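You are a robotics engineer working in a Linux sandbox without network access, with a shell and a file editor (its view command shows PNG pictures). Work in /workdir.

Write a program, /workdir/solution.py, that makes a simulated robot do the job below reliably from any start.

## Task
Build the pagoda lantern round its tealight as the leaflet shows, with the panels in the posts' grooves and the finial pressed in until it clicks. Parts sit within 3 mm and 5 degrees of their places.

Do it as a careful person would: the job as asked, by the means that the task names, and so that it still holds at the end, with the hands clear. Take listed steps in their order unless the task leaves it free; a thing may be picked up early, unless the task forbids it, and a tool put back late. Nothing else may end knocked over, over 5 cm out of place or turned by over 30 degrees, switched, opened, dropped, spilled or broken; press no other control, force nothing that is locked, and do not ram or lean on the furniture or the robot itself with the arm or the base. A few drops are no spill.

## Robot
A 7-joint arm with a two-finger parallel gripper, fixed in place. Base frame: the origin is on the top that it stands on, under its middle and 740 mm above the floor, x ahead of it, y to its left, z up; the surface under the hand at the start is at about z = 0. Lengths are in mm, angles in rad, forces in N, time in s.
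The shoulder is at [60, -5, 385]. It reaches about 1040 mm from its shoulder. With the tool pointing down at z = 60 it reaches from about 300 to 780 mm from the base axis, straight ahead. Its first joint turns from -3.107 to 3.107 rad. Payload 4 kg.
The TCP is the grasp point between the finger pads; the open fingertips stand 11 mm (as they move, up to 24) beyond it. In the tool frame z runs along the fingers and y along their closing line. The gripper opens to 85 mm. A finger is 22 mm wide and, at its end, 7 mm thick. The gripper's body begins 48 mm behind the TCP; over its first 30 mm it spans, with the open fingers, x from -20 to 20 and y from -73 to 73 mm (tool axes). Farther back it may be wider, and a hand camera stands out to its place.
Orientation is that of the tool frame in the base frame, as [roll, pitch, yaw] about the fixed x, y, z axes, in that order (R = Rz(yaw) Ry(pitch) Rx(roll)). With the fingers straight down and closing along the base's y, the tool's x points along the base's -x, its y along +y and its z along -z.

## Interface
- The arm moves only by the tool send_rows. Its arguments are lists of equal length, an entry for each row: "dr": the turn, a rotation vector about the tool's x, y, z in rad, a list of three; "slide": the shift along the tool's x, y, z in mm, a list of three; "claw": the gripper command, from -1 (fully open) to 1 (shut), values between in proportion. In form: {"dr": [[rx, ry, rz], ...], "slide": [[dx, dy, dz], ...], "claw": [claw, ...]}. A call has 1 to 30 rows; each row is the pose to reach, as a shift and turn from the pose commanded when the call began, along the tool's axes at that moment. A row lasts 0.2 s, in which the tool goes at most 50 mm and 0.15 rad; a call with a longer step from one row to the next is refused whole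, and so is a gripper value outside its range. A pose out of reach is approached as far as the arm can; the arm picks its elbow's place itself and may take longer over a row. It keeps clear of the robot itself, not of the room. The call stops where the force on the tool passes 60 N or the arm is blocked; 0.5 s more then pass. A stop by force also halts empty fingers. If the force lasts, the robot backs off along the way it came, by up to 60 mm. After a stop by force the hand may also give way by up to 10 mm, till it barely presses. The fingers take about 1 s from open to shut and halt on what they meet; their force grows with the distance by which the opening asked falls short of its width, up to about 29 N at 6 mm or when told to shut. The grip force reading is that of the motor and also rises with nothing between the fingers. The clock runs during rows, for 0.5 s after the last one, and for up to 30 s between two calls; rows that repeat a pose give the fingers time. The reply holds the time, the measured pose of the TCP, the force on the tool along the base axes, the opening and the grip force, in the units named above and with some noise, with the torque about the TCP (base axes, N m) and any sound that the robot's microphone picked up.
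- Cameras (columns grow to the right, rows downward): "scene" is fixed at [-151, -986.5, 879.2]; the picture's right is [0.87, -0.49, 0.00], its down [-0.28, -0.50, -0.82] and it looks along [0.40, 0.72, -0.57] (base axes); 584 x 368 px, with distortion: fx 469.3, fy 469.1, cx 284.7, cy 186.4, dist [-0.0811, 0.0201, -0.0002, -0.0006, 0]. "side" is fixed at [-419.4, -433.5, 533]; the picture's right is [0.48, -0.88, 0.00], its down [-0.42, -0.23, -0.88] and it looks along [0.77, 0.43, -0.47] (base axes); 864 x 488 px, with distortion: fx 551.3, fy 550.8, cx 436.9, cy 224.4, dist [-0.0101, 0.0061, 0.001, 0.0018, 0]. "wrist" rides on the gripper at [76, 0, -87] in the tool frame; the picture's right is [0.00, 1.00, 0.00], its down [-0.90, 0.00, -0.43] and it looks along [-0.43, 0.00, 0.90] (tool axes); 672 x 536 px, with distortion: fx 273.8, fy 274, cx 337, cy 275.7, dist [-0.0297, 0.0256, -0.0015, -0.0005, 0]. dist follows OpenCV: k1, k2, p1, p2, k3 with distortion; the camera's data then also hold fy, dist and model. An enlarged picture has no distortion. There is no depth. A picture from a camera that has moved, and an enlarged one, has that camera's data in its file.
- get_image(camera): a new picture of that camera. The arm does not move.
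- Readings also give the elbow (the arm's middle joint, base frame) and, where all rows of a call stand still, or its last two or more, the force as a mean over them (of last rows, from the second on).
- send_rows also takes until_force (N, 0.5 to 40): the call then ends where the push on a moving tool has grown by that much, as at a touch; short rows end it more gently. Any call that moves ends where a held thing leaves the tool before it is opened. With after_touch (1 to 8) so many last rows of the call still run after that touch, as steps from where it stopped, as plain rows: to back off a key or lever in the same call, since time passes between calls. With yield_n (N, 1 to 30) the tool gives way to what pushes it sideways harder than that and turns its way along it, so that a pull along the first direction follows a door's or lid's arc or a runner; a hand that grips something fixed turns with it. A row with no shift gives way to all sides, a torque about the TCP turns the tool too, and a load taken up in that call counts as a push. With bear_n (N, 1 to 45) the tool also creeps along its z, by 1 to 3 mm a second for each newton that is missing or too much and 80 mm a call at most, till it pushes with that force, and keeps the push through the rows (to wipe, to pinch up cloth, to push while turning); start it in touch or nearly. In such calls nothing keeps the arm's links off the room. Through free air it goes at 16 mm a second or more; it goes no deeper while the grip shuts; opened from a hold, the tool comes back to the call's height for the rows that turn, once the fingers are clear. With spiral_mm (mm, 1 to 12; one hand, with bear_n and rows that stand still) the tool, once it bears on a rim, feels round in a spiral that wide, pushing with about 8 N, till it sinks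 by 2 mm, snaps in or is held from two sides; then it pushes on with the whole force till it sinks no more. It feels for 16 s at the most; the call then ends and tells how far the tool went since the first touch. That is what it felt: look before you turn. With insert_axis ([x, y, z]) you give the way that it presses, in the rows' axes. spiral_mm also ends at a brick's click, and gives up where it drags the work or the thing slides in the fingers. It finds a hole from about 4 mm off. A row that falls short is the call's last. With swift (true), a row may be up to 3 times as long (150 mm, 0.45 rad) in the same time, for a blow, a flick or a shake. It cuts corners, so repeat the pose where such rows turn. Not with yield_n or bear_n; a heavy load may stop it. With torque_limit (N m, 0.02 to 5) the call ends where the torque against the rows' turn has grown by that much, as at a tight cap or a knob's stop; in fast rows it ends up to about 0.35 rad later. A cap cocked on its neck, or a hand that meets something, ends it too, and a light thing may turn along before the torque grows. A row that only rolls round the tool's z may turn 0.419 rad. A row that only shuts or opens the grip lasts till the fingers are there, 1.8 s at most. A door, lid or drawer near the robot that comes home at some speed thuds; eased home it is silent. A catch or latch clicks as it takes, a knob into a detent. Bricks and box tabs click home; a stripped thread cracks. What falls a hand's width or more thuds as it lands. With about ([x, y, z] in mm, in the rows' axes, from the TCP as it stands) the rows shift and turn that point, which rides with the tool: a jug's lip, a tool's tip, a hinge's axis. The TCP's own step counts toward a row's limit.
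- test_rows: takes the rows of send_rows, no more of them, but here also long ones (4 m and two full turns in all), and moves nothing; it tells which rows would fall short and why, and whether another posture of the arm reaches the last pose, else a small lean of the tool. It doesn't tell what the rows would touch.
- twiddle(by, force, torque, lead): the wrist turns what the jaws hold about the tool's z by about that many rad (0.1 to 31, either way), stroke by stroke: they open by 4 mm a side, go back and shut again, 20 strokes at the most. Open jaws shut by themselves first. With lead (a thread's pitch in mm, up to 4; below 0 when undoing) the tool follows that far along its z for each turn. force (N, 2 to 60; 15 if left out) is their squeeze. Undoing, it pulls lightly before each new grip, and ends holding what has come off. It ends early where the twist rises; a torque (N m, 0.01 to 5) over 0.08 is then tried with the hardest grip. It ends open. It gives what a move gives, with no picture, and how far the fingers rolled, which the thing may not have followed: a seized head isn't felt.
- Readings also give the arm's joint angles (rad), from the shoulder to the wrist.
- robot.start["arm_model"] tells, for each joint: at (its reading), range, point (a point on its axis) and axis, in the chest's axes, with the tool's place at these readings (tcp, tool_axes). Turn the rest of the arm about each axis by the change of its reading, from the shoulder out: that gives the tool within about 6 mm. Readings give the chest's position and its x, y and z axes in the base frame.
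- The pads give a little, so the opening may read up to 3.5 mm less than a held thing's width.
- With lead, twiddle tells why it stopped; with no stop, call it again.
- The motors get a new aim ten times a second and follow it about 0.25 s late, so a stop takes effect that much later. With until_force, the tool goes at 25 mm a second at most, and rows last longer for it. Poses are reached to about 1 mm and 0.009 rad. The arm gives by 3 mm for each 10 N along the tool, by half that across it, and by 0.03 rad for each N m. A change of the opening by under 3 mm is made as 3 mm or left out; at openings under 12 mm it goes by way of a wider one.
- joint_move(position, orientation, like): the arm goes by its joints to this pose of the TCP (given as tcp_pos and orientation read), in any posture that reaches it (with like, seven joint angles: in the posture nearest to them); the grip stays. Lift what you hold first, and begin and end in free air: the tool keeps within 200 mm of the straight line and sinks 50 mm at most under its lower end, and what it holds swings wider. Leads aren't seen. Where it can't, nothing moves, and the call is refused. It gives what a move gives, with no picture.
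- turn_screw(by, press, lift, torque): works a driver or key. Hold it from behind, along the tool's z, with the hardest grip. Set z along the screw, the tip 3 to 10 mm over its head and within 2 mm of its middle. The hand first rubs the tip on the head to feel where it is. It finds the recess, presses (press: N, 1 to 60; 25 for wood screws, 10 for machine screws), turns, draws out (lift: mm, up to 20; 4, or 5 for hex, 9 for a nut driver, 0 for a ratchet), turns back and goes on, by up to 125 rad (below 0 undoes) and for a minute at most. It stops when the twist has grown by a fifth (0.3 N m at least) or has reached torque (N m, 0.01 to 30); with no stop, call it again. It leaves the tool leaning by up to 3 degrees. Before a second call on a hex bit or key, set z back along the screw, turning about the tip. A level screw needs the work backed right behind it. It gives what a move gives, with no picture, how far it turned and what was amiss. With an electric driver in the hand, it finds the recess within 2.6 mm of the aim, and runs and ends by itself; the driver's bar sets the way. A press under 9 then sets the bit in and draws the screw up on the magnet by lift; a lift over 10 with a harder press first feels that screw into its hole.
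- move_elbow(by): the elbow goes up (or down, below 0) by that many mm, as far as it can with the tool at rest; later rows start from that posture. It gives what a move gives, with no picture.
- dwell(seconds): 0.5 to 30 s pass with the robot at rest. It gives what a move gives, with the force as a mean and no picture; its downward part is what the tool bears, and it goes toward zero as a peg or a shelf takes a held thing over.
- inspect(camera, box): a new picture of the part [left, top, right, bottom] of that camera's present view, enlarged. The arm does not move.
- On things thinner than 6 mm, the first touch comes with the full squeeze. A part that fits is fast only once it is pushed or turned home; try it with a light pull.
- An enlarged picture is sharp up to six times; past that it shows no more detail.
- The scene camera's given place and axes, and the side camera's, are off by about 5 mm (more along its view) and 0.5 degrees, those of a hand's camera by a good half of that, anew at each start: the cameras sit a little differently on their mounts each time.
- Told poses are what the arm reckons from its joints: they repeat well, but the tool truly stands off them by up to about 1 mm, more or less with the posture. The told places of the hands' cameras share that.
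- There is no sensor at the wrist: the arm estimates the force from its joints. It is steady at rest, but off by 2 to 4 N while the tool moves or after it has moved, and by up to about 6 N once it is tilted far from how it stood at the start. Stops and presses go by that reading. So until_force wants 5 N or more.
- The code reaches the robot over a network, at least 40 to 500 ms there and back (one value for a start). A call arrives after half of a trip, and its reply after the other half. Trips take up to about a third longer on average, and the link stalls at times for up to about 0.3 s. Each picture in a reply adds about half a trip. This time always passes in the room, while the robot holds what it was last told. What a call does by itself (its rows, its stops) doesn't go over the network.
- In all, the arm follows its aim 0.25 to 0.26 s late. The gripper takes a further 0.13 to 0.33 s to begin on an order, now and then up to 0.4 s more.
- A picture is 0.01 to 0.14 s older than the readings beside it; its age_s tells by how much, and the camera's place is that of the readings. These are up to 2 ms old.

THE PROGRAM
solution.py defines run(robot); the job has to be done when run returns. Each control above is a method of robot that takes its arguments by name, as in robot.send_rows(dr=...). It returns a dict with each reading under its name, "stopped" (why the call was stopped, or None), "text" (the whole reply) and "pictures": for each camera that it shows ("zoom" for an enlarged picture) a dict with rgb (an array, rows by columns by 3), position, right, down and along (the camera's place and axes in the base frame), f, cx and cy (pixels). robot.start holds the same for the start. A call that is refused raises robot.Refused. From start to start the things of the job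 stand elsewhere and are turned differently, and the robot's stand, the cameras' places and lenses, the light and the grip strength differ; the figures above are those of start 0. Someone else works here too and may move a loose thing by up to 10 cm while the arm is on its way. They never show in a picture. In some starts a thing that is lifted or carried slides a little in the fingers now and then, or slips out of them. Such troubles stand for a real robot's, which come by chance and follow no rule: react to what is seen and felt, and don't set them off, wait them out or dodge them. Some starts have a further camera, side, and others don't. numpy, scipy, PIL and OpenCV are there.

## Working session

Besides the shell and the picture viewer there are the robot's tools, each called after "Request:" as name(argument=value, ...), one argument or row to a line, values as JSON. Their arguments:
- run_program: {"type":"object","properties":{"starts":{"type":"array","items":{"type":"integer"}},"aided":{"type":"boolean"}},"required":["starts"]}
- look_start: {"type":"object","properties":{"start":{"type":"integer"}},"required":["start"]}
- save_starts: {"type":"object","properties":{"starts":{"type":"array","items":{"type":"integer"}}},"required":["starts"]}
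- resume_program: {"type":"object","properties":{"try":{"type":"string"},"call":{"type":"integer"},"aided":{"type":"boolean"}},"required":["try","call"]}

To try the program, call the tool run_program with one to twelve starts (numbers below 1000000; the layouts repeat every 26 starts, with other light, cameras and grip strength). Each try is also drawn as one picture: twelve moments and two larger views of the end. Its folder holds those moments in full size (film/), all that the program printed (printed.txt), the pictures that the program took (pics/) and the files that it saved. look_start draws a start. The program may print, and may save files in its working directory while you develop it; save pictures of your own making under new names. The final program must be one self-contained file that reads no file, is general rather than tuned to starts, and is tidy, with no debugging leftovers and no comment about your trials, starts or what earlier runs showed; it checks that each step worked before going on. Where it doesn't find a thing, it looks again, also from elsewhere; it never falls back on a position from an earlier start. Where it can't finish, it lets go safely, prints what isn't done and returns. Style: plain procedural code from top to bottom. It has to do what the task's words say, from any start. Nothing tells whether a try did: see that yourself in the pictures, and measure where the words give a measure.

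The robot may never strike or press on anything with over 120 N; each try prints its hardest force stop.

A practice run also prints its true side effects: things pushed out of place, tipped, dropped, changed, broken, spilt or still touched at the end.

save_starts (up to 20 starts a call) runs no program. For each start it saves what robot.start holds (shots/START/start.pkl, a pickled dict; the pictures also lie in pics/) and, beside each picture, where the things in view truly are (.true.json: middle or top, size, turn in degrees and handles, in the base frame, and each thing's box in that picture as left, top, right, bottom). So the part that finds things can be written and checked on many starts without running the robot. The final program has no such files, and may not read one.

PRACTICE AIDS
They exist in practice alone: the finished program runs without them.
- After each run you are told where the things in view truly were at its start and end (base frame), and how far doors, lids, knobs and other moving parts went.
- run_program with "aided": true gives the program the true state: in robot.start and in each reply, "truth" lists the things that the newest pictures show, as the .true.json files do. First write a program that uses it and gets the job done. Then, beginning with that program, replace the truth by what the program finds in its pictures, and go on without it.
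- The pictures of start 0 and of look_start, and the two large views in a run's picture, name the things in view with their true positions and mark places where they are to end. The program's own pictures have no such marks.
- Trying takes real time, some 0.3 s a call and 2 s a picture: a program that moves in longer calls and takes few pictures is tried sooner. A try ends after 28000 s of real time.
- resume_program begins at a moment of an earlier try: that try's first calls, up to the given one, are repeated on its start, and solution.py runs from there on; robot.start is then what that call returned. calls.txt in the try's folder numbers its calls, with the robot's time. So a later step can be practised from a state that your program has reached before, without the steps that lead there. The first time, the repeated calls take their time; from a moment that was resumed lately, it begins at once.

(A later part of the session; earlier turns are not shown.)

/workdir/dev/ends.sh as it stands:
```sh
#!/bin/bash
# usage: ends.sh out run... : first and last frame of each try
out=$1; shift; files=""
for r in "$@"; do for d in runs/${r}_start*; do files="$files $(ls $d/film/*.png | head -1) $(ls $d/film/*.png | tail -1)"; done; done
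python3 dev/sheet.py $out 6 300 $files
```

Request:
run_program(
  starts=[173,175,176,177,178,181,182,183,184,185,186,189],
)

```text
start 173: the program ran to its end; ended at 969 s after 401 calls; force stops 0; side effects: none; picture: runs/059_start173/film.png
truly, at the start (base frame, mm): lantern plinth middle [209.0, 244.0, 12.0], turned 55.0 degrees; battery tealight middle [314.0, 91.0, 17.0], turned -43.0 degrees; grooved post middle [345.0, 551.0, 66.0], turned -90.0 degrees; fretwork panel middle [185.0, 536.0, 57.0], turned -90.0 degrees; grooved post middle [345.0, 497.0, 66.0], turned -90.0 degrees; fretwork panel middle [185.0, 424.0, 57.0], turned -90.0 degrees; grooved post middle [345.0, 443.0, 66.0], turned -90.0 degrees; fretwork panel middle [265.0, 536.0, 57.0], turned -90.0 degrees; grooved post middle [345.0, 389.0, 66.0], turned -90.0 degrees; fretwork panel middle [265.0, 424.0, 57.0], turned -90.0 degrees; large roof middle [510.0, 77.0, 27.0], turned 129.0 degrees; upper storey middle [404.0, -285.0, 25.0], turned 137.0 degrees; small roof middle [179.0, -204.0, 23.0], turned -109.0 degrees; brass finial middle [156.0, 62.0, 10.0], turned -45.0 degrees
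truly, at the end (base frame, mm): lantern plinth middle [209.0, 244.0, 12.0], turned 55.0 degrees; battery tealight middle [209.0, 244.0, 35.0], turned -10.0 degrees; grooved post middle [198.0, 306.0, 66.0], turned -125.0 degrees; fretwork panel middle [234.0, 281.0, 73.0], turned -35.0 degrees; grooved post middle [148.0, 233.0, 66.0], turned -35.0 degrees; fretwork panel middle [173.0, 270.0, 73.0], turned -125.0 degrees; grooved post middle [271.0, 255.0, 66.0], turned -125.0 degrees; fretwork panel middle [246.0, 219.0, 73.0], turned -125.0 degrees; grooved post middle [221.0, 183.0, 66.0], turned -125.0 degrees; fretwork panel middle [184.0, 208.0, 73.0], turned -35.0 degrees; large roof middle [210.0, 244.0, 144.0], turned 145.0 degrees; upper storey middle [210.0, 244.0, 187.0], turned -124.0 degrees; small roof middle [210.0, 245.0, 228.0], turned -34.0 degrees; brass finial middle [210.0, 245.0, 264.0], turned -19.0 degrees
The post has slid in the fingers.
The panel has slid in the fingers.
The panel has slid in the fingers.
The lantern is built and the finial clicked.

start 175: the program ran to its end; ended at 888 s after 362 calls; force stops 0; side effects: none; picture: runs/059_start175/film.png
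truly, at the start (base frame, mm): lantern plinth middle [282.0, 183.0, 12.0], turned 166.0 degrees; battery tealight middle [433.0, -373.0, 17.0], turned -120.0 degrees; grooved post middle [295.0, 551.0, 66.0], turned -90.0 degrees; fretwork panel middle [135.0, 536.0, 57.0], turned -90.0 degrees; grooved post middle [295.0, 497.0, 66.0], turned -90.0 degrees; fretwork panel middle [135.0, 424.0, 57.0], turned -90.0 degrees; grooved post middle [295.0, 443.0, 66.0], turned -90.0 degrees; fretwork panel middle [215.0, 536.0, 57.0], turned -90.0 degrees; grooved post middle [295.0, 389.0, 66.0], turned -90.0 degrees; fretwork panel middle [215.0, 424.0, 57.0], turned -90.0 degrees; large roof middle [231.0, -40.0, 27.0], turned -63.0 degrees; upper storey middle [471.0, -203.0, 25.0], turned -179.0 degrees; small roof middle [75.0, -326.0, 23.0], turned -129.0 degrees; brass finial middle [383.0, -71.0, 10.0], turned -117.0 degrees
truly, at the end (base frame, mm): lantern plinth middle [282.0, 183.0, 12.0], turned 166.0 degrees; battery tealight middle [282.0, 183.0, 35.0], turned 23.0 degrees; grooved post middle [250.0, 236.0, 66.0], turned -104.0 degrees; grooved post middle [229.0, 151.0, 66.0], turned -103.0 degrees; grooved post middle [335.0, 216.0, 66.0], turned -104.0 degrees; fretwork panel middle [272.0, 141.0, 73.0], turned 166.0 degrees; grooved post middle [315.0, 130.0, 66.0], turned -105.0 degrees; fretwork panel middle [239.0, 194.0, 73.0], turned -104.0 degrees; large roof middle [282.0, 182.0, 144.0], turned -14.0 degrees; upper storey middle [281.0, 182.0, 187.0], turned -104.0 degrees; small roof middle [281.0, 182.0, 228.0], turned 76.0 degrees; brass finial middle [281.0, 182.0, 264.0], turned -96.0 degrees
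The small roof has slid in the fingers.
The lantern is built and the finial clicked.

start 176: the program ran to its end; ended at 831 s after 382 calls; force stops 0; side effects: none; picture: runs/059_start176/film.png
truly, at the start (base frame, mm): lantern plinth middle [101.0, 375.0, 12.0], turned 169.0 degrees; battery tealight middle [334.0, -54.0, 17.0], turned 138.0 degrees; grooved post middle [345.0, 651.0, 66.0], turned -90.0 degrees; fretwork panel middle [185.0, 636.0, 57.0], turned -90.0 degrees; grooved post middle [345.0, 597.0, 66.0], turned -90.0 degrees; fretwork panel middle [185.0, 524.0, 57.0], turned -90.0 degrees; grooved post middle [345.0, 543.0, 66.0], turned -90.0 degrees; fretwork panel middle [265.0, 636.0, 57.0], turned -90.0 degrees; grooved post middle [345.0, 489.0, 66.0], turned -90.0 degrees; fretwork panel middle [265.0, 524.0, 57.0], turned -90.0 degrees; large roof middle [284.0, 156.0, 27.0], turned 17.0 degrees; upper storey middle [552.0, -73.0, 25.0], turned -161.0 degrees; small roof middle [143.0, -202.0, 23.0], turned -103.0 degrees; brass finial middle [470.0, 50.0, 10.0], turned -105.0 degrees; leaflet middle [526.0, 528.0, 133.0], turned -77.0 degrees
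truly, at the end (base frame, mm): lantern plinth middle [101.0, 375.0, 12.0], turned 169.0 degrees; battery tealight middle [101.0, 375.0, 35.0], turned -121.0 degrees; grooved post middle [50.0, 340.0, 66.0], turned 169.0 degrees; fretwork panel middle [109.0, 419.0, 73.0], turned -11.0 degrees; grooved post middle [136.0, 324.0, 66.0], turned 170.0 degrees; fretwork panel middle [58.0, 383.0, 73.0], turned -101.0 degrees; grooved post middle [66.0, 427.0, 66.0], turned 169.0 degrees; fretwork panel middle [145.0, 367.0, 73.0], turned -101.0 degrees; grooved post middle [153.0, 410.0, 66.0], turned -101.0 degrees; fretwork panel middle [92.0, 332.0, 73.0], turned -11.0 degrees; large roof middle [101.0, 375.0, 144.0], turned 169.0 degrees; upper storey middle [101.0, 374.0, 187.0], turned -101.0 degrees; small roof middle [101.0, 375.0, 228.0], turned 79.0 degrees; brass finial middle [101.0, 375.0, 264.0], turned -49.0 degrees
The lantern is built and the finial clicked.

start 177: the program ran to its end; ended at 1165 s after 451 calls; force stops 0; side effects: none; picture: runs/059_start177/film.png
truly, at the start (base frame, mm): lantern plinth middle [412.0, 248.0, 12.0], turned 164.0 degrees; battery tealight middle [311.0, -203.0, 17.0], turned -49.0 degrees; grooved post middle [775.0, 287.0, 66.0], turned -135.0 degrees; fretwork panel middle [651.0, 390.0, 57.0], turned -135.0 degrees; grooved post middle [737.0, 249.0, 66.0], turned -135.0 degrees; fretwork panel middle [572.0, 310.0, 57.0], turned -135.0 degrees; grooved post middle [699.0, 211.0, 66.0], turned -135.0 degrees; fretwork panel middle [708.0, 333.0, 57.0], turned -135.0 degrees; grooved post middle [660.0, 173.0, 66.0], turned -135.0 degrees; fretwork panel middle [629.0, 254.0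, 57.0], turned -135.0 degrees; large roof middle [525.0, -132.0, 27.0], turned 46.0 degrees; upper storey middle [453.0, -265.0, 25.0], turned -178.0 degrees; small roof middle [141.0, -335.0, 23.0], turned -147.0 degrees; brass finial middle [267.0, -161.0, 10.0], turned -137.0 degrees; leaflet middle [795.0, 68.0, 133.0], turned -136.0 degrees
truly, at the end (base frame, mm): lantern plinth middle [412.0, 248.0, 12.0], turned 164.0 degrees; battery tealight middle [413.0, 248.0, 35.0], turned 25.0 degrees; grooved post middle [442.0, 194.0, 66.0], turned 74.0 degrees; fretwork panel middle [400.0, 206.0, 73.0], turned -16.0 degrees; grooved post middle [467.0, 278.0, 66.0], turned 164.0 degrees; fretwork panel middle [455.0, 236.0, 73.0], turned -107.0 degrees; grooved post middle [358.0, 219.0, 66.0], turned 164.0 degrees; fretwork panel middle [371.0, 261.0, 73.0], turned 74.0 degrees; grooved post middle [383.0, 303.0, 66.0], turned 164.0 degrees; fretwork panel middle [425.0, 291.0, 73.0], turned 163.0 degrees; large roof middle [412.0, 249.0, 144.0], turned 164.0 degrees; upper storey middle [412.0, 249.0, 187.0], turned -16.0 degrees; small roof middle [412.0, 248.0, 228.0], turned -16.0 degrees; brass finial middle [412.0, 248.0, 264.0], turned -43.0 degrees
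The panel has slid in the fingers.
The panel has slid in the fingers.
The panel has slid in the fingers.
The large roof has slid in the fingers.
The upper storey has slipped out of the fingers.
The upper storey has slid in the fingers.
The lantern is built and the finial clicked.

start 178: the program ran to its end; ended at 951 s after 397 calls; force stops 0; side effects: none; picture: runs/059_start178/film.png
truly, at the start (base frame, mm): lantern plinth middle [375.0, 54.0, 12.0], turned -129.0 degrees; battery tealight middle [314.0, -60.0, 17.0], turned 178.0 degrees; grooved post middle [669.0, 181.0, 66.0], turned -135.0 degrees; fretwork panel middle [545.0, 284.0, 57.0], turned -135.0 degrees; grooved post middle [631.0, 143.0, 66.0], turned -135.0 degrees; fretwork panel middle [466.0, 204.0, 57.0], turned -135.0 degrees; grooved post middle [593.0, 105.0, 66.0], turned -135.0 degrees; fretwork panel middle [602.0, 227.0, 57.0], turned -135.0 degrees; grooved post middle [554.0, 66.0, 66.0], turned -135.0 degrees; fretwork panel middle [523.0, 148.0, 57.0], turned -135.0 degrees; large roof middle [289.0, -207.0, 27.0], turned 45.0 degrees; upper storey middle [363.0, -404.0, 25.0], turned 28.0 degrees; small roof middle [57.0, -440.0, 23.0], turned 51.0 degrees; brass finial middle [180.0, -281.0, 10.0], turned -26.0 degrees; leaflet middle [689.0, -49.0, 133.0], turned -123.0 degrees
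truly, at the end (base frame, mm): lantern plinth middle [375.0, 54.0, 12.0], turned -129.0 degrees; battery tealight middle [375.0, 54.0, 35.0], turned -154.0 degrees; grooved post middle [313.0, 48.0, 66.0], turned 141.0 degrees; fretwork panel middle [403.0, 88.0, 73.0], turned 140.0 degrees; grooved post middle [437.0, 60.0, 66.0], turned 141.0 degrees; fretwork panel middle [341.0, 82.0, 73.0], turned -129.0 degrees; grooved post middle [369.0, 116.0, 66.0], turned 141.0 degrees; fretwork panel middle [410.0, 26.0, 73.0], turned -129.0 degrees; grooved post middle [382.0, -8.0, 66.0], turned 51.0 degrees; fretwork panel middle [348.0, 20.0, 73.0], turned 141.0 degrees; large roof middle [374.0, 53.0, 144.0], turned 140.0 degrees; upper storey middle [374.0, 53.0, 187.0], turned 140.0 degrees; small roof middle [373.0, 53.0, 228.0], turned 140.0 degrees; brass finial middle [373.0, 53.0, 264.0], turned 109.0 degrees; leaflet middle [689.0, -49.0, 133.0], turned -123.0 degrees
The panel has slid in the fingers.
The large roof has slipped out of the fingers.
The large roof has slid in the fingers.
The small roof has slid in the fingers.
The lantern is built and the finial clicked.

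start 181: the program ran to its end; ended at 804 s after 357 calls; force stops 0; side effects: none; picture: runs/059_start181/film.png
truly, at the start (base frame, mm): lantern plinth middle [271.0, 291.0, 12.0], turned -66.0 degrees; battery tealight middle [274.0, -126.0, 17.0], turned 172.0 degrees; grooved post middle [345.0, 651.0, 66.0], turned -90.0 degrees; fretwork panel middle [185.0, 636.0, 57.0], turned -90.0 degrees; grooved post middle [345.0, 597.0, 66.0], turned -90.0 degrees; fretwork panel middle [185.0, 524.0, 57.0], turned -90.0 degrees; grooved post middle [345.0, 543.0, 66.0], turned -90.0 degrees; fretwork panel middle [265.0, 636.0, 57.0], turned -90.0 degrees; grooved post middle [345.0, 489.0, 66.0], turned -90.0 degrees; fretwork panel middle [265.0, 524.0, 57.0], turned -90.0 degrees; large roof middle [200.0, -1.0, 27.0], turned -91.0 degrees; upper storey middle [404.0, 42.0, 25.0], turned 110.0 degrees; small roof middle [138.0, -237.0, 23.0], turned -80.0 degrees; brass finial middle [309.0, 152.0, 10.0], turned -146.0 degrees
truly, at the end (base frame, mm): lantern plinth middle [271.0, 291.0, 12.0], turned -66.0 degrees; battery tealight middle [271.0, 290.0, 35.0], turned -119.0 degrees; grooved post middle [249.0, 233.0, 66.0], turned 115.0 degrees; fretwork panel middle [289.0, 251.0, 73.0], turned -156.0 degrees; grooved post middle [329.0, 268.0, 66.0], turned -156.0 degrees; fretwork panel middle [311.0, 309.0, 73.0], turned -66.0 degrees; grooved post middle [213.0, 313.0, 66.0], turned -157.0 degrees; fretwork panel middle [230.0, 273.0, 73.0], turned 114.0 degrees; grooved post middle [293.0, 349.0, 66.0], turned -156.0 degrees; fretwork panel middle [253.0, 331.0, 73.0], turned -156.0 degrees; large roof middle [270.0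, 290.0, 144.0], turned -66.0 degrees; upper storey middle [269.0, 290.0, 187.0], turned 113.0 degrees; small roof middle [270.0, 289.0, 228.0], turned 23.0 degrees; brass finial middle [270.0, 289.0, 264.0], turned -30.0 degrees
The lantern is built and the finial clicked.

start 182: the program ran to its end; ended at 826 s after 362 calls; force stops 0; side effects: none; picture: runs/059_start182/film.png
truly, at the start (base frame, mm): lantern plinth middle [427.0, 152.0, 12.0], turned -95.0 degrees; battery tealight middle [302.0, -365.0, 17.0], turned -46.0 degrees; grooved post middle [775.0, 287.0, 66.0], turned -135.0 degrees; fretwork panel middle [651.0, 390.0, 57.0], turned -135.0 degrees; grooved post middle [737.0, 249.0, 66.0], turned -135.0 degrees; fretwork panel middle [572.0, 310.0, 57.0], turned -135.0 degrees; grooved post middle [699.0, 211.0, 66.0], turned -135.0 degrees; fretwork panel middle [708.0, 333.0, 57.0], turned -135.0 degrees; grooved post middle [660.0, 173.0, 66.0], turned -135.0 degrees; fretwork panel middle [629.0, 254.0, 57.0], turned -135.0 degrees; large roof middle [218.0, 61.0, 27.0], turned -138.0 degrees; upper storey middle [468.0, -255.0, 25.0], turned 151.0 degrees; small roof middle [89.0, -285.0, 23.0], turned -66.0 degrees; brass finial middle [533.0, -130.0, 10.0], turned 32.0 degrees
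truly, at the end (base frame, mm): lantern plinth middle [427.0, 152.0, 12.0], turned -95.0 degrees; battery tealight middle [427.0, 152.0, 35.0], turned 39.0 degrees; grooved post middle [379.0, 112.0, 66.0], turned 85.0 degrees; fretwork panel middle [383.0, 156.0, 73.0], turned 85.0 degrees; grooved post middle [387.0, 200.0, 66.0], turned 84.0 degrees; fretwork panel middle [431.0, 196.0, 73.0], turned 175.0 degrees; grooved post middle [475.0, 192.0, 66.0], turned 175.0 degrees; fretwork panel middle [422.0, 108.0, 73.0], turned 175.0 degrees; grooved post middle [467.0, 104.0, 66.0], turned 175.0 degrees; fretwork panel middle [470.0, 148.0, 73.0], turned -95.0 degrees; large roof middle [427.0, 152.0, 144.0], turned 175.0 degrees; upper storey middle [427.0, 152.0, 187.0], turned 175.0 degrees; small roof middle [426.0, 152.0, 228.0], turned -96.0 degrees; brass finial middle [426.0, 152.0, 264.0], turned 121.0 degrees
The upper storey has slid in the fingers.
The lantern is built and the finial clicked.

start 183: the program ran to its end; ended at 1293 s after 569 calls; force stops 0; side effects: none; picture: runs/059_start183/film.png
truly, at the start (base frame, mm): lantern plinth middle [183.0, 225.0, 12.0], turned -3.0 degrees; battery tealight middle [311.0, -95.0, 17.0], turned 92.0 degrees; grooved post middle [295.0, 551.0, 66.0], turned -90.0 degrees; fretwork panel middle [135.0, 536.0, 57.0], turned -90.0 degrees; grooved post middle [295.0, 497.0, 66.0], turned -90.0 degrees; fretwork panel middle [135.0, 424.0, 57.0], turned -90.0 degrees; grooved post middle [295.0, 443.0, 66.0], turned -90.0 degrees; fretwork panel middle [215.0, 536.0, 57.0], turned -90.0 degrees; grooved post middle [295.0, 389.0, 66.0], turned -90.0 degrees; fretwork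 panel middle [215.0, 424.0, 57.0], turned -90.0 degrees; large roof middle [346.0, -306.0, 27.0], turned -178.0 degrees; upper storey middle [241.0, -97.0, 25.0], turned -57.0 degrees; small roof middle [73.0, -261.0, 23.0], turned -121.0 degrees; brass finial middle [251.0, 25.0, 10.0], turned -128.0 degrees
truly, at the end (base frame, mm): lantern plinth middle [186.0, 224.0, 12.0], turned -1.0 degrees; battery tealight middle [186.0, 224.0, 35.0], turned 179.0 degrees; grooved post middle [141.0, 181.0, 66.0], turned -1.0 degrees; fretwork panel middle [188.0, 268.0, 73.0], turned 179.0 degrees; grooved post middle [143.0, 269.0, 66.0], turned -92.0 degrees; fretwork panel middle [231.0, 223.0, 73.0], turned -91.0 degrees; grooved post middle [231.0, 267.0, 66.0], turned -92.0 degrees; fretwork panel middle [142.0, 225.0, 73.0], turned -91.0 degrees; grooved post middle [230.0, 179.0, 66.0], turned -92.0 degrees; fretwork panel middle [186.0, 180.0, 73.0], turned 179.0 degrees; large roof middle [187.0, 224.0, 144.0], turned -91.0 degrees; upper storey middle [187.0, 223.0, 187.0], turned 88.0 degrees; small roof middle [186.0, 223.0, 228.0], turned 89.0 degrees; brass finial middle [186.0, 223.0, 264.0], turned -16.0 degrees
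The tealight is not seen where it was.
The panel has slid in the fingers.
The upper storey has slid in the fingers.
The lantern is built and the finial clicked.

start 184: the program ran to its end; ended at 908 s after 384 calls; force stops 0; side effects: none; picture: runs/059_start184/film.png
truly, at the start (base frame, mm): lantern plinth middle [348.0, 153.0, 12.0], turned -79.0 degrees; battery tealight middle [165.0, -152.0, 17.0], turned 157.0 degrees; grooved post middle [704.0, 287.0, 66.0], turned -135.0 degrees; fretwork panel middle [581.0, 390.0, 57.0], turned -135.0 degrees; grooved post middle [666.0, 249.0, 66.0], turned -135.0 degrees; fretwork panel middle [501.0, 310.0, 57.0], turned -135.0 degrees; grooved post middle [628.0, 211.0, 66.0], turned -135.0 degrees; fretwork panel middle [637.0, 333.0, 57.0], turned -135.0 degrees; grooved post middle [590.0, 173.0, 66.0], turned -135.0 degrees; fretwork panel middle [558.0, 254.0, 57.0], turned -135.0 degrees; large roof middle [426.0, -51.0, 27.0], turned 50.0 degrees; upper storey middle [208.0, -428.0, 25.0], turned -38.0 degrees; small roof middle [4.0, -290.0, 23.0], turned -13.0 degrees; brass finial middle [178.0, -368.0, 10.0], turned 174.0 degrees; leaflet middle [784.0, 152.0, 133.0], turned -144.0 degrees
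truly, at the end (base frame, mm): lantern plinth middle [348.0, 153.0, 12.0], turned -79.0 degrees; battery tealight middle [349.0, 153.0, 35.0], turned -130.0 degrees; grooved post middle [297.0, 188.0, 66.0], turned 101.0 degrees; fretwork panel middle [392.0, 162.0, 73.0], turned -79.0 degrees; grooved post middle [314.0, 101.0, 66.0], turned 101.0 degrees; fretwork panel middle [358.0, 109.0, 73.0], turned -169.0 degrees; grooved post middle [400.0, 118.0, 66.0], turned 101.0 degrees; fretwork panel middle [305.0, 145.0, 73.0], turned -79.0 degrees; fretwork panel middle [340.0, 197.0, 73.0], turned -169.0 degrees; large roof middle [349.0, 153.0, 144.0], turned 101.0 degrees; upper storey middle [349.0, 154.0, 187.0], turned 11.0 degrees; small roof middle [349.0, 154.0, 228.0], turned -169.0 degrees; brass finial middle [349.0, 154.0, 264.0], turned -94.0 degrees
The post has slid in the fingers.
The panel has slid in the fingers.
The large roof has slid in the fingers.
The small roof has slid in the fingers.
The lantern is built and the finial clicked.

start 185: the program ran to its end; ended at 752 s after 341 calls; force stops 0; side effects: none; picture: runs/059_start185/film.png
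truly, at the start (base frame, mm): lantern plinth middle [428.0, 20.0, 12.0], turned 180.0 degrees; battery tealight middle [133.0, -457.0, 17.0], turned -46.0 degrees; grooved post middle [704.0, 216.0, 66.0], turned -135.0 degrees; fretwork panel middle [581.0, 319.0, 57.0], turned -135.0 degrees; grooved post middle [666.0, 178.0, 66.0], turned -135.0 degrees; fretwork panel middle [501.0, 240.0, 57.0], turned -135.0 degrees; grooved post middle [628.0, 140.0, 66.0], turned -135.0 degrees; fretwork panel middle [637.0, 262.0, 57.0], turned -135.0 degrees; grooved post middle [590.0, 102.0, 66.0], turned -135.0 degrees; fretwork panel middle [558.0, 183.0, 57.0], turned -135.0 degrees; large roof middle [152.0, -187.0, 27.0], turned -131.0 degrees; upper storey middle [361.0, -139.0, 25.0], turned -124.0 degrees; small roof middle [37.0, -332.0, 23.0], turned -38.0 degrees; brass finial middle [206.0, -277.0, 10.0], turned 39.0 degrees; leaflet middle [760.0, -32.0, 133.0], turned -139.0 degrees
truly, at the end (base frame, mm): lantern plinth middle [428.0, 20.0, 12.0], turned 180.0 degrees; battery tealight middle [429.0, 20.0, 35.0], turned 44.0 degrees; grooved post middle [384.0, 64.0, 66.0], turned 89.0 degrees; fretwork panel middle [473.0, 20.0, 73.0], turned -90.0 degrees; grooved post middle [473.0, -24.0, 66.0], turned 180.0 degrees; fretwork panel middle [429.0, 65.0, 73.0], turned -180.0 degrees; grooved post middle [473.0, 64.0, 66.0], turned 180.0 degrees; fretwork panel middle [384.0, 21.0, 73.0], turned -90.0 degrees; grooved post middle [384.0, -24.0, 66.0], turned -180.0 degrees; fretwork panel middle [429.0, -24.0, 73.0], turned 180.0 degrees; large roof middle [428.0, 20.0, 144.0], turned -90.0 degrees; upper storey middle [429.0, 19.0, 187.0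], turned -90.0 degrees; small roof middle [429.0, 20.0, 228.0], turned 90.0 degrees; brass finial middle [429.0, 20.0, 264.0], turned -45.0 degrees
The lantern is built and the finial clicked.

start 186: the program ran to its end; ended at 858 s after 373 calls; force stops 0; side effects: none; picture: runs/059_start186/film.png
truly, at the start (base frame, mm): lantern plinth middle [327.0, 166.0, 12.0], turned -65.0 degrees; battery tealight middle [521.0, 95.0, 17.0], turned -8.0 degrees; grooved post middle [345.0, 651.0, 66.0], turned -90.0 degrees; fretwork panel middle [185.0, 636.0, 57.0], turned -90.0 degrees; grooved post middle [345.0, 597.0, 66.0], turned -90.0 degrees; fretwork panel middle [185.0, 524.0, 57.0], turned -90.0 degrees; grooved post middle [345.0, 543.0, 66.0], turned -90.0 degrees; fretwork panel middle [265.0, 636.0, 57.0], turned -90.0 degrees; grooved post middle [345.0, 489.0, 66.0], turned -90.0 degrees; fretwork panel middle [265.0, 524.0, 57.0], turned -90.0 degrees; large roof middle [223.0, -38.0, 27.0], turned -97.0 degrees; upper storey middle [378.0, -273.0, 25.0], turned 156.0 degrees; small roof middle [172.0, -236.0, 23.0], turned -105.0 degrees; brass finial middle [410.0, -165.0, 10.0], turned -43.0 degrees; leaflet middle [486.0, 591.0, 133.0], turned -89.0 degrees
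truly, at the end (base frame, mm): lantern plinth middle [327.0, 166.0, 12.0], turned -65.0 degrees; battery tealight middle [326.0, 166.0, 35.0], turned -6.0 degrees; grooved post middle [305.0, 107.0, 66.0], turned 115.0 degrees; fretwork panel middle [367.0, 185.0, 73.0], turned -65.0 degrees; grooved post middle [348.0, 224.0, 66.0], turned 115.0 degrees; fretwork panel middle [308.0, 206.0, 73.0], turned -155.0 degrees; grooved post middle [269.0, 188.0, 66.0], turned 114.0 degrees; fretwork panel middle [286.0, 148.0, 73.0], turned -66.0 degrees; grooved post middle [385.0, 145.0, 66.0], turned 115.0 degrees; fretwork panel middle [345.0, 126.0, 73.0], turned -155.0 degrees; large roof middle [326.0, 165.0, 144.0], turned -65.0 degrees; upper storey middle [326.0, 165.0, 187.0], turned 115.0 degrees; small roof middle [325.0, 166.0, 228.0], turned 25.0 degrees; brass finial middle [325.0, 166.0, 264.0], turned -103.0 degrees
The lantern is built and the finial clicked.

start 189: the program ran to its end; ended at 854 s after 366 calls; force stops 0; side effects: none; picture: runs/059_start189/film.png
truly, at the start (base frame, mm): lantern plinth middle [320.0, 136.0, 12.0], turned -164.0 degrees; battery tealight middle [537.0, -82.0, 17.0], turned 12.0 degrees; grooved post middle [345.0, 451.0, 66.0], turned -90.0 degrees; fretwork panel middle [185.0, 436.0, 57.0], turned -90.0 degrees; grooved post middle [345.0, 397.0, 66.0], turned -90.0 degrees; fretwork panel middle [185.0, 324.0, 57.0], turned -90.0 degrees; grooved post middle [345.0, 343.0, 66.0], turned -90.0 degrees; fretwork panel middle [265.0, 436.0, 57.0], turned -90.0 degrees; grooved post middle [345.0, 289.0, 66.0], turned -90.0 degrees; fretwork panel middle [265.0, 324.0, 57.0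], turned -90.0 degrees; large roof middle [138.0, -227.0, 27.0], turned -53.0 degrees; upper storey middle [329.0, -170.0, 25.0], turned 64.0 degrees; small roof middle [414.0, -445.0, 23.0], turned -105.0 degrees; brass finial middle [432.0, -93.0, 10.0], turned 16.0 degrees; leaflet middle [551.0, 366.0, 133.0], turned -92.0 degrees
truly, at the end (base frame, mm): lantern plinth middle [320.0, 136.0, 12.0], turned -164.0 degrees; battery tealight middle [321.0, 135.0, 35.0], turned -66.0 degrees; grooved post middle [375.0, 106.0, 66.0], turned -164.0 degrees; grooved post middle [291.0, 81.0, 66.0], turned -164.0 degrees; fretwork panel middle [308.0, 178.0, 73.0], turned -164.0 degrees; grooved post middle [350.0, 191.0, 66.0], turned -74.0 degrees; fretwork panel middle [278.0, 124.0, 73.0], turned -74.0 degrees; grooved post middle [266.0, 166.0, 66.0], turned -164.0 degrees; fretwork panel middle [333.0, 93.0, 73.0], turned -164.0 degrees; large roof middle [320.0, 136.0, 144.0], turned 16.0 degrees; upper storey middle [320.0, 136.0, 187.0], turned 106.0 degrees; small roof middle [320.0, 135.0, 228.0], turned -74.0 degrees; brass finial middle [320.0, 135.0, 264.0], turned 93.0 degrees; leaflet middle [551.0, 366.0, 133.0], turned -92.0 degrees
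The tealight is not seen where it was.
The lantern is built and the finial clicked.
```

```bash
cd /workdir && md5sum solution.py && ls runs/059_start175 runs/059_start175/film && ls runs/059_start175/pics | wc -l && ls runs/059_start175/pics | tail -30 | tr '\n' ' ' && cat dev/sheet.py
```

```text
29bee9c4b5af800780afbe45ff13d8cf  solution.py
runs/059_start175:
calls.txt
film
film.png
pics
printed.txt
solution.py

runs/059_start175/film:
00_0s.png
01_40s.png
02_72s.png
03_117s.png
04_150s.png
05_220s.png
06_277s.png
07_385s.png
08_481s.png
09_666s.png
10_780s.png
11_888s.png
172
326_zoom.json 326_zoom.png 333_zoom.json 333_zoom.png 339_zoom.json 339_zoom.png 350_zoom.json 350_zoom.png 356_zoom.json 356_zoom.png 360_wrist.json 360_wrist.png 362_wrist.json 362_wrist.png 363_zoom.json 363_zoom.png 364_zoom.json 364_zoom.png 371_zoom.json 371_zoom.png 378_zoom.json 378_zoom.png 385_zoom.json 385_zoom.png 395_zoom.json 395_zoom.png 401_zoom.json 401_zoom.png 406_zoom.json 406_zoom.png import sys, glob
from PIL import Image, ImageDraw
# usage: sheet.py out cols width files...
out, cols, w = sys.argv[1], int(sys.argv[2]), int(sys.argv[3]); fs = sys.argv[4:]
ims = [Image.open(f).convert('RGB') for f in fs]
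ims = [im.resize((w, int(im.height * w / im.width)), Image.LANCZOS) for im in ims]
h = max(im.height for im in ims)
W = Image.new('RGB', (cols * w, h * ((len(ims) + cols - 1) // cols)))
for i, (im, f) in enumerate(zip(ims, fs)):
    ImageDraw.Draw(im).text((3, 3), '/'.join(f.split('/')[-3::2]), fill=(255, 255, 0))
    W.paste(im, (i % cols * w, i // cols * h))
W.save(out)
```

View /workdir/runs/059_start175/film.png

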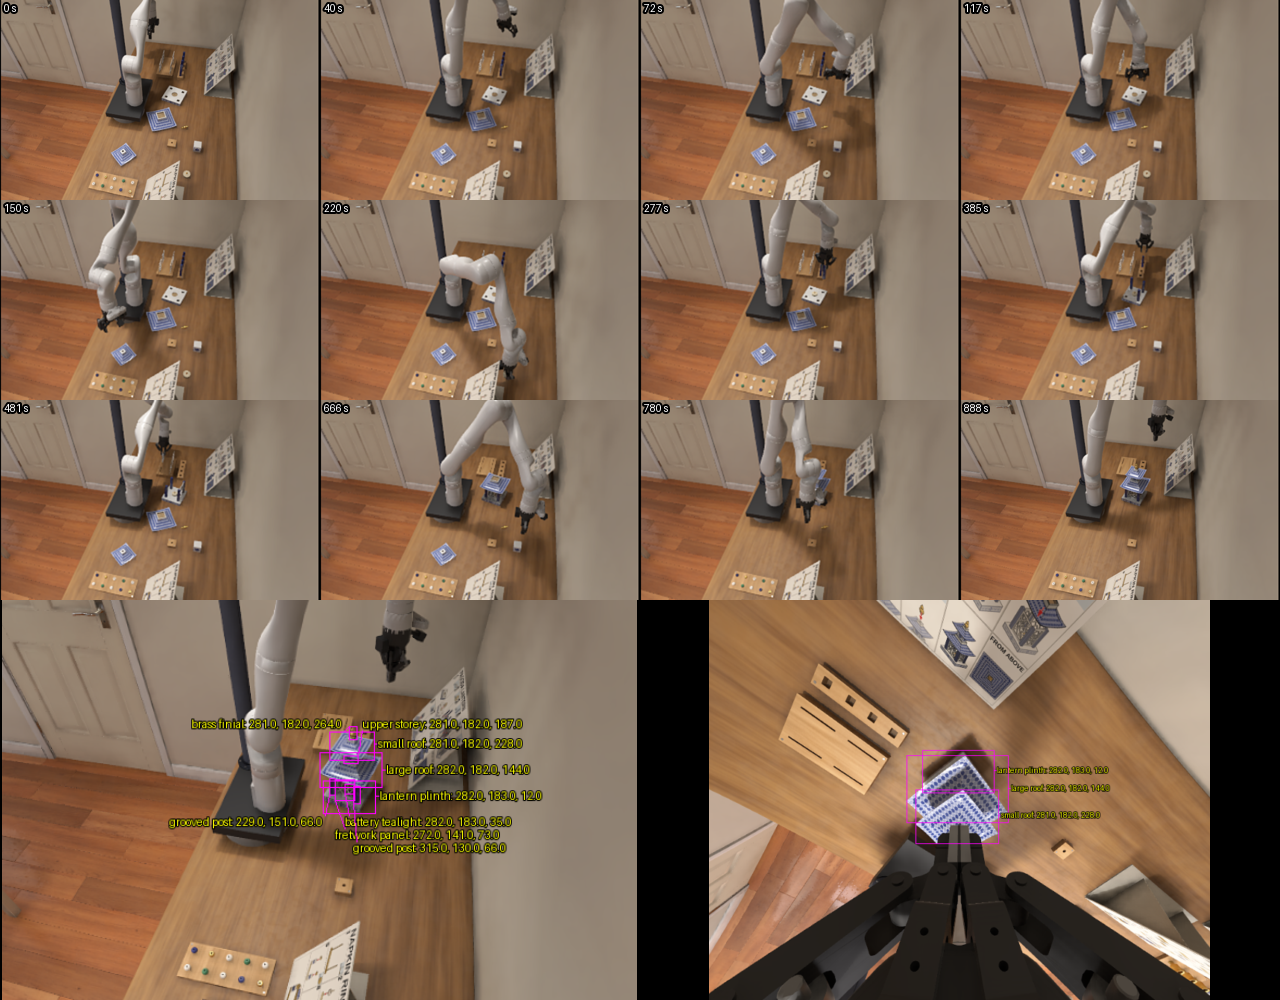

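```bash
cd /workdir && for s in 175 184 189; do echo == $s; ls runs/059_start$s/pics/*.png | xargs -n1 basename | tail -26 | tr '\n' ' '; echo; done; head -3 runs/059_start175/calls.txt | cut -c1-200
```

```text
== 175
252_zoom.png 255_zoom.png 263_zoom.png 270_zoom.png 275_zoom.png 287_zoom.png 295_zoom.png 299_zoom.png 308_zoom.png 314_zoom.png 319_zoom.png 326_zoom.png 333_zoom.png 339_zoom.png 350_zoom.png 356_zoom.png 360_wrist.png 362_wrist.png 363_zoom.png 364_zoom.png 371_zoom.png 378_zoom.png 385_zoom.png 395_zoom.png 401_zoom.png 406_zoom.png 
== 184
272_zoom.png 280_zoom.png 287_zoom.png 291_zoom.png 299_zoom.png 310_zoom.png 317_zoom.png 321_zoom.png 328_zoom.png 336_zoom.png 340_zoom.png 347_zoom.png 354_zoom.png 359_zoom.png 367_zoom.png 374_zoom.png 380_zoom.png 391_zoom.png 397_zoom.png 401_wrist.png 403_wrist.png 404_zoom.png 408_zoom.png 417_wrist.png 423_zoom.png 427_zoom.png 
== 189
256_zoom.png 264_zoom.png 267_zoom.png 275_zoom.png 282_zoom.png 285_zoom.png 293_zoom.png 301_zoom.png 304_zoom.png 311_zoom.png 319_zoom.png 325_zoom.png 333_zoom.png 339_zoom.png 344_zoom.png 352_zoom.png 358_zoom.png 363_zoom.png 372_zoom.png 378_zoom.png 383_wrist.png 384_zoom.png 389_zoom.png 399_zoom.png 406_zoom.png 409_zoom.png 
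1 4.2 s send_rows
2 5.5 s joint_move
3 5.8 s get_image
```

```bash
cd /workdir && python3 dev/sheet.py out/c1.png 5 330 $(for n in 275 287 295 299 308; do echo runs/059_start175/pics/${n}_zoom.png; done) $(for n in 310 317 321 328 336; do echo runs/059_start184/pics/${n}_zoom.png; done) $(for n in 293 301 304 311 319; do echo runs/059_start189/pics/${n}_zoom.png; done); dev/ends.sh out/e1.png 059
```

```text
(no output)
```

View /workdir/out/c1.png

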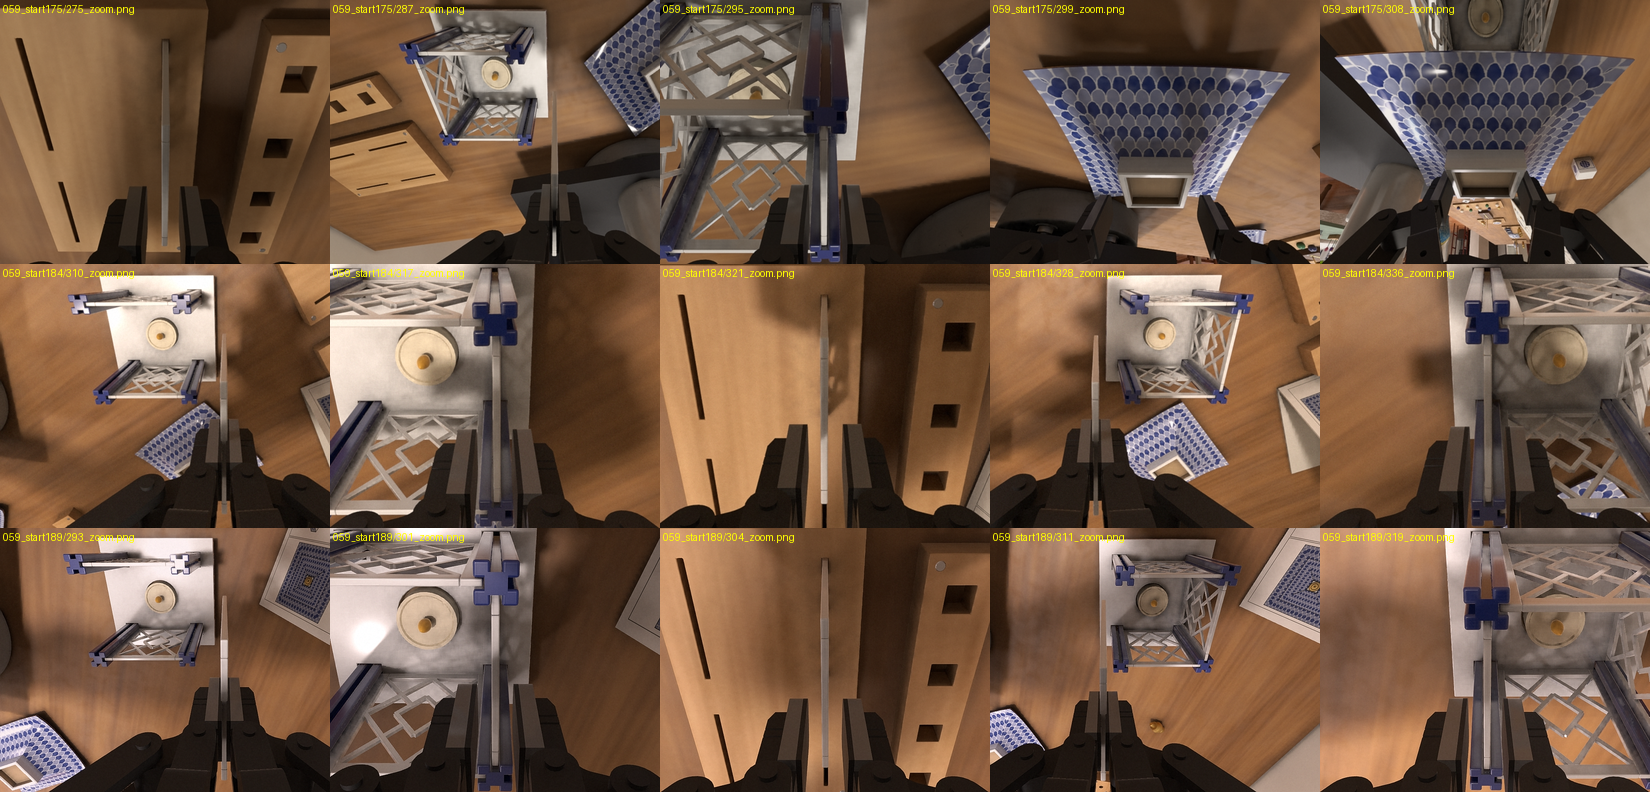

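View /workdir/out/e1.png

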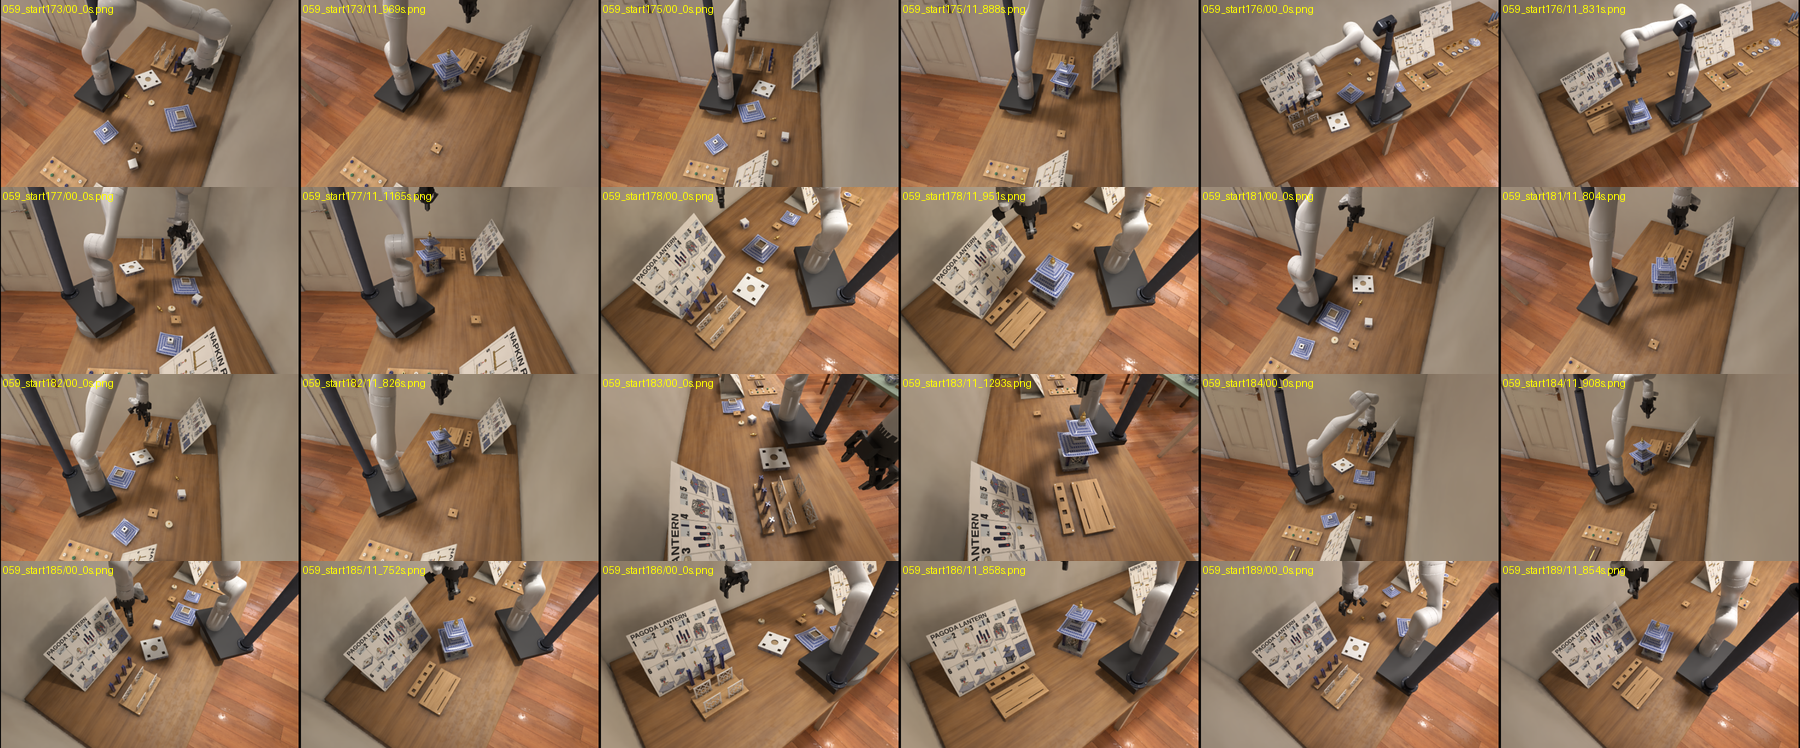

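```bash
cd /workdir && ls runs/059_start183/pics/*.png | wc -l; ls runs/059_start183/pics/*.png | xargs -n1 basename | sed 's/.png//' | tr '\n' ' '; echo; fs=$(ls runs/059_start183/pics/*.png | tail -n +20); python3 dev/sheet.py out/c2.png 12 155 $fs
```

```text
135
000_scene 000_side 000_wrist 003_wrist 006_wrist 010_wrist 016_wrist 019_wrist 022_wrist 024_wrist 027_wrist 030_wrist 033_wrist 041_wrist 042_zoom 046_zoom 048_zoom 055_zoom 059_zoom 064_zoom 067_zoom 072_wrist 073_zoom 081_wrist 082_zoom 086_wrist 087_zoom 090_wrist 091_zoom 092_zoom 098_wrist 099_zoom 103_wrist 104_zoom 107_wrist 108_zoom 109_zoom 112_wrist 113_zoom 114_zoom 115_zoom 122_wrist 123_zoom 128_wrist 129_zoom 130_zoom 131_zoom 133_wrist 134_zoom 139_zoom 142_wrist 145_wrist 148_wrist 154_wrist 159_wrist 160_zoom 165_zoom 174_zoom 181_zoom 184_zoom 193_zoom 200_zoom 203_zoom 212_zoom 218_zoom 223_zoom 232_zoom 238_zoom 243_zoom 253_zoom 259_zoom 265_zoom 272_zoom 278_zoom 285_zoom 291_zoom 297_zoom 304_zoom 310_zoom 317_zoom 321_zoom 327_wrist 331_wrist 334_wrist 337_wrist 340_wrist 342_wrist 344_wrist 347_wrist 349_wrist 350_zoom 351_zoom 356_wrist 357_zoom 360_zoom 361_zoom 362_zoom 363_zoom 365_wrist 367_wrist 374_zoom 387_zoom 395_zoom 403_zoom 409_zoom 413_zoom 421_zoom 428_zoom 431_zoom 439_zoom 449_zoom 457_zoom 461_zoom 469_zoom 477_zoom 481_zoom 489_zoom 496_zoom 501_zoom 511_zoom 517_zoom 524_zoom 533_zoom 539_zoom 545_zoom 553_zoom 562_zoom 568_zoom 572_wrist 577_zoom 584_zoom 595_zoom 609_zoom 615_zoom 619_zoom 
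```

View /workdir/out/c2.png

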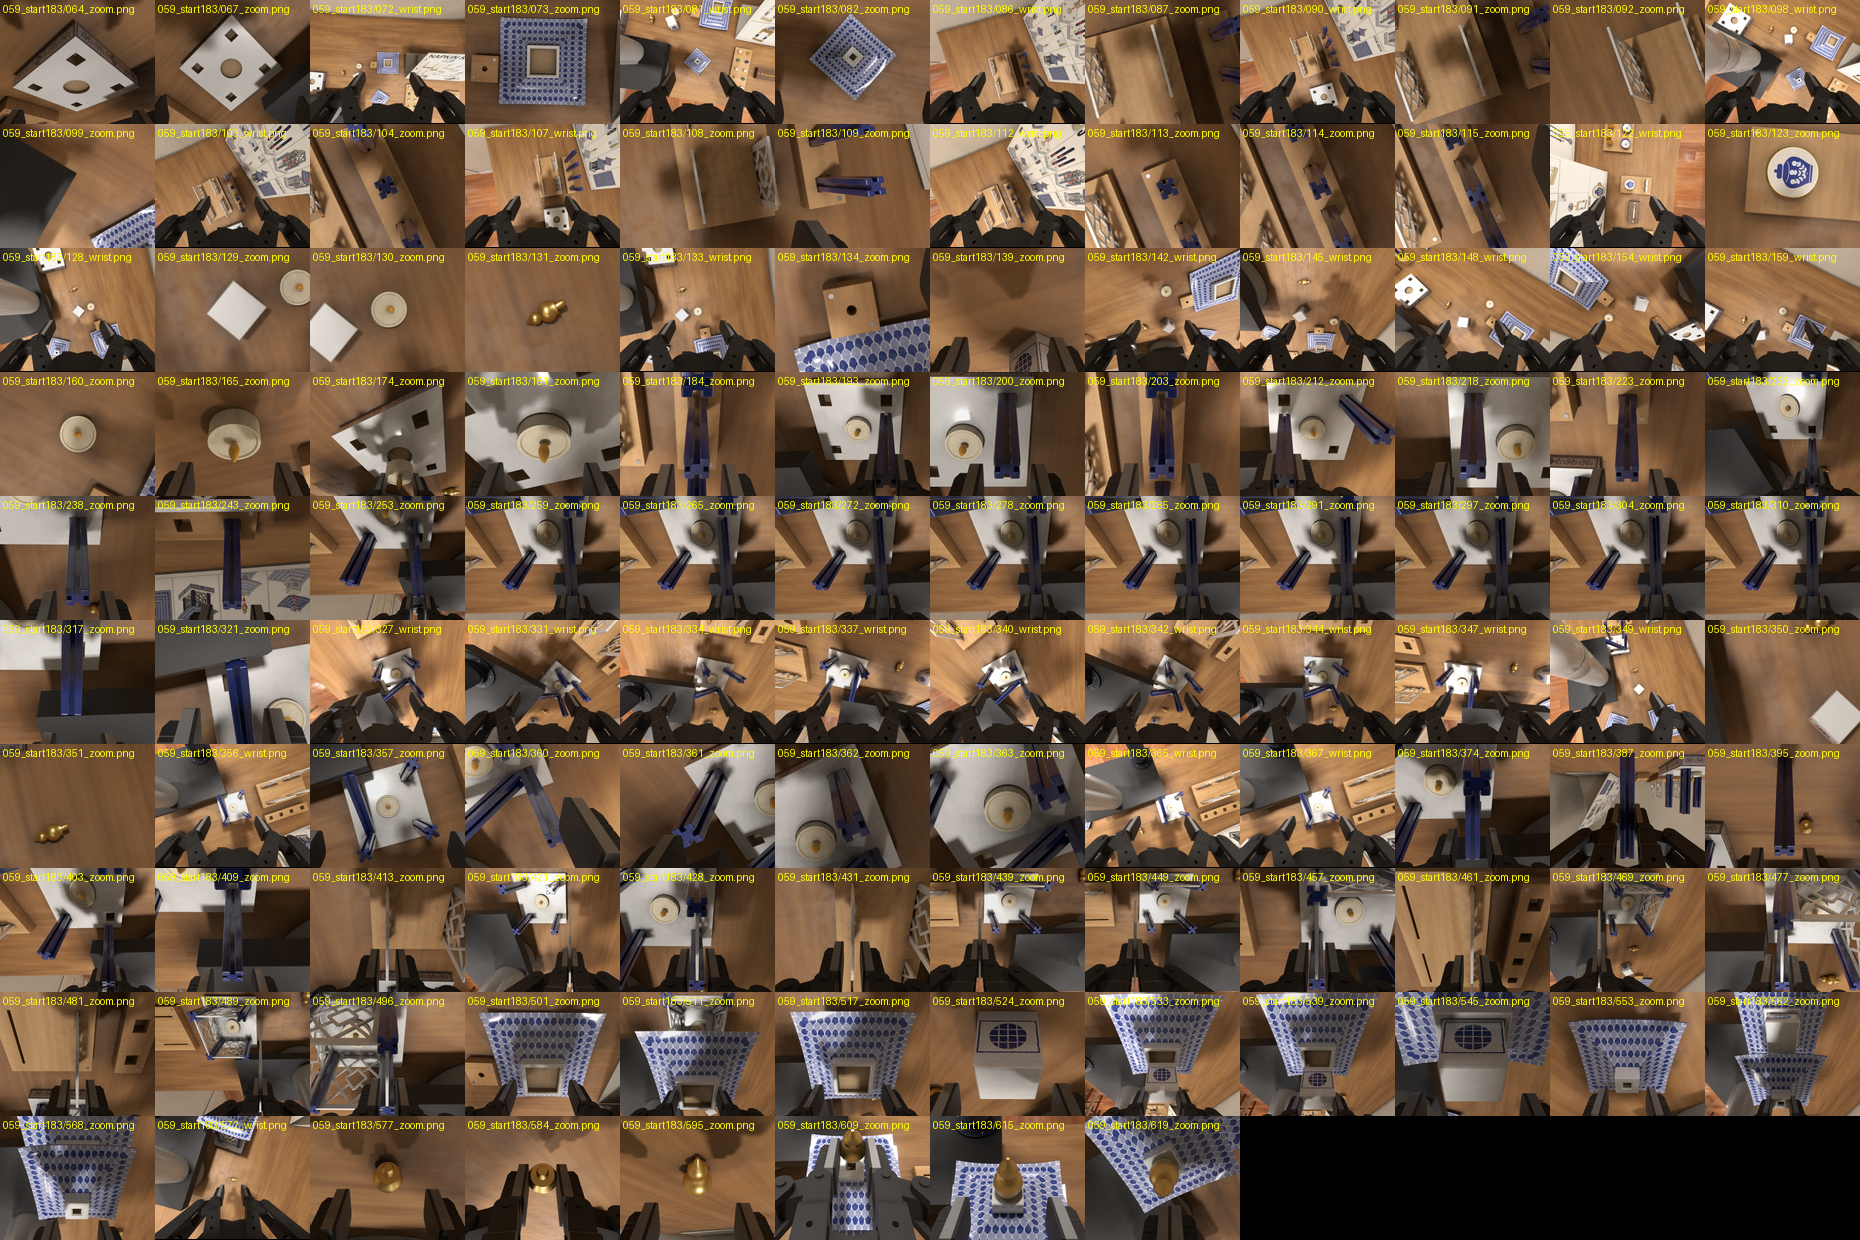

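```bash
cd /workdir && python3 dev/sheet.py out/c3.png 3 560 $(for n in 243 253 259 310 317 321; do echo runs/059_start183/pics/${n}_zoom.png; done); grep -n "" runs/059_start183/calls.txt | sed -n '215,245p' | tr '\n' ';'
```

```text
215:215 465.3 s send_rows;216:216 467.7 s send_rows;217:217 469.9 s send_rows;218:218 472.2 s send_rows;219:219 473.9 s send_rows;220:220 474.0 s inspect;221:221 476.6 s send_rows;222:222 478.8 s send_rows;223:223 481.1 s send_rows;224:224 483.5 s send_rows;225:225 485.1 s send_rows;226:226 485.1 s inspect;227:227 487.9 s send_rows;228:228 490.1 s send_rows;229:229 492.4 s send_rows;230:230 494.8 s send_rows;231:231 496.4 s send_rows;232:232 496.4 s inspect;233:233 498.9 s send_rows;234:234 501.1 s send_rows;235:235 504.1 s send_rows;236:236 506.5 s send_rows;237:237 508.1 s send_rows;238:238 508.1 s inspect;239:239 510.7 s send_rows;240:240 512.9 s send_rows;241:241 514.7 s send_rows;242:242 517.0 s send_rows;243:243 518.6 s send_rows;244:244 518.7 s inspect;245:245 521.4 s send_rows;
```

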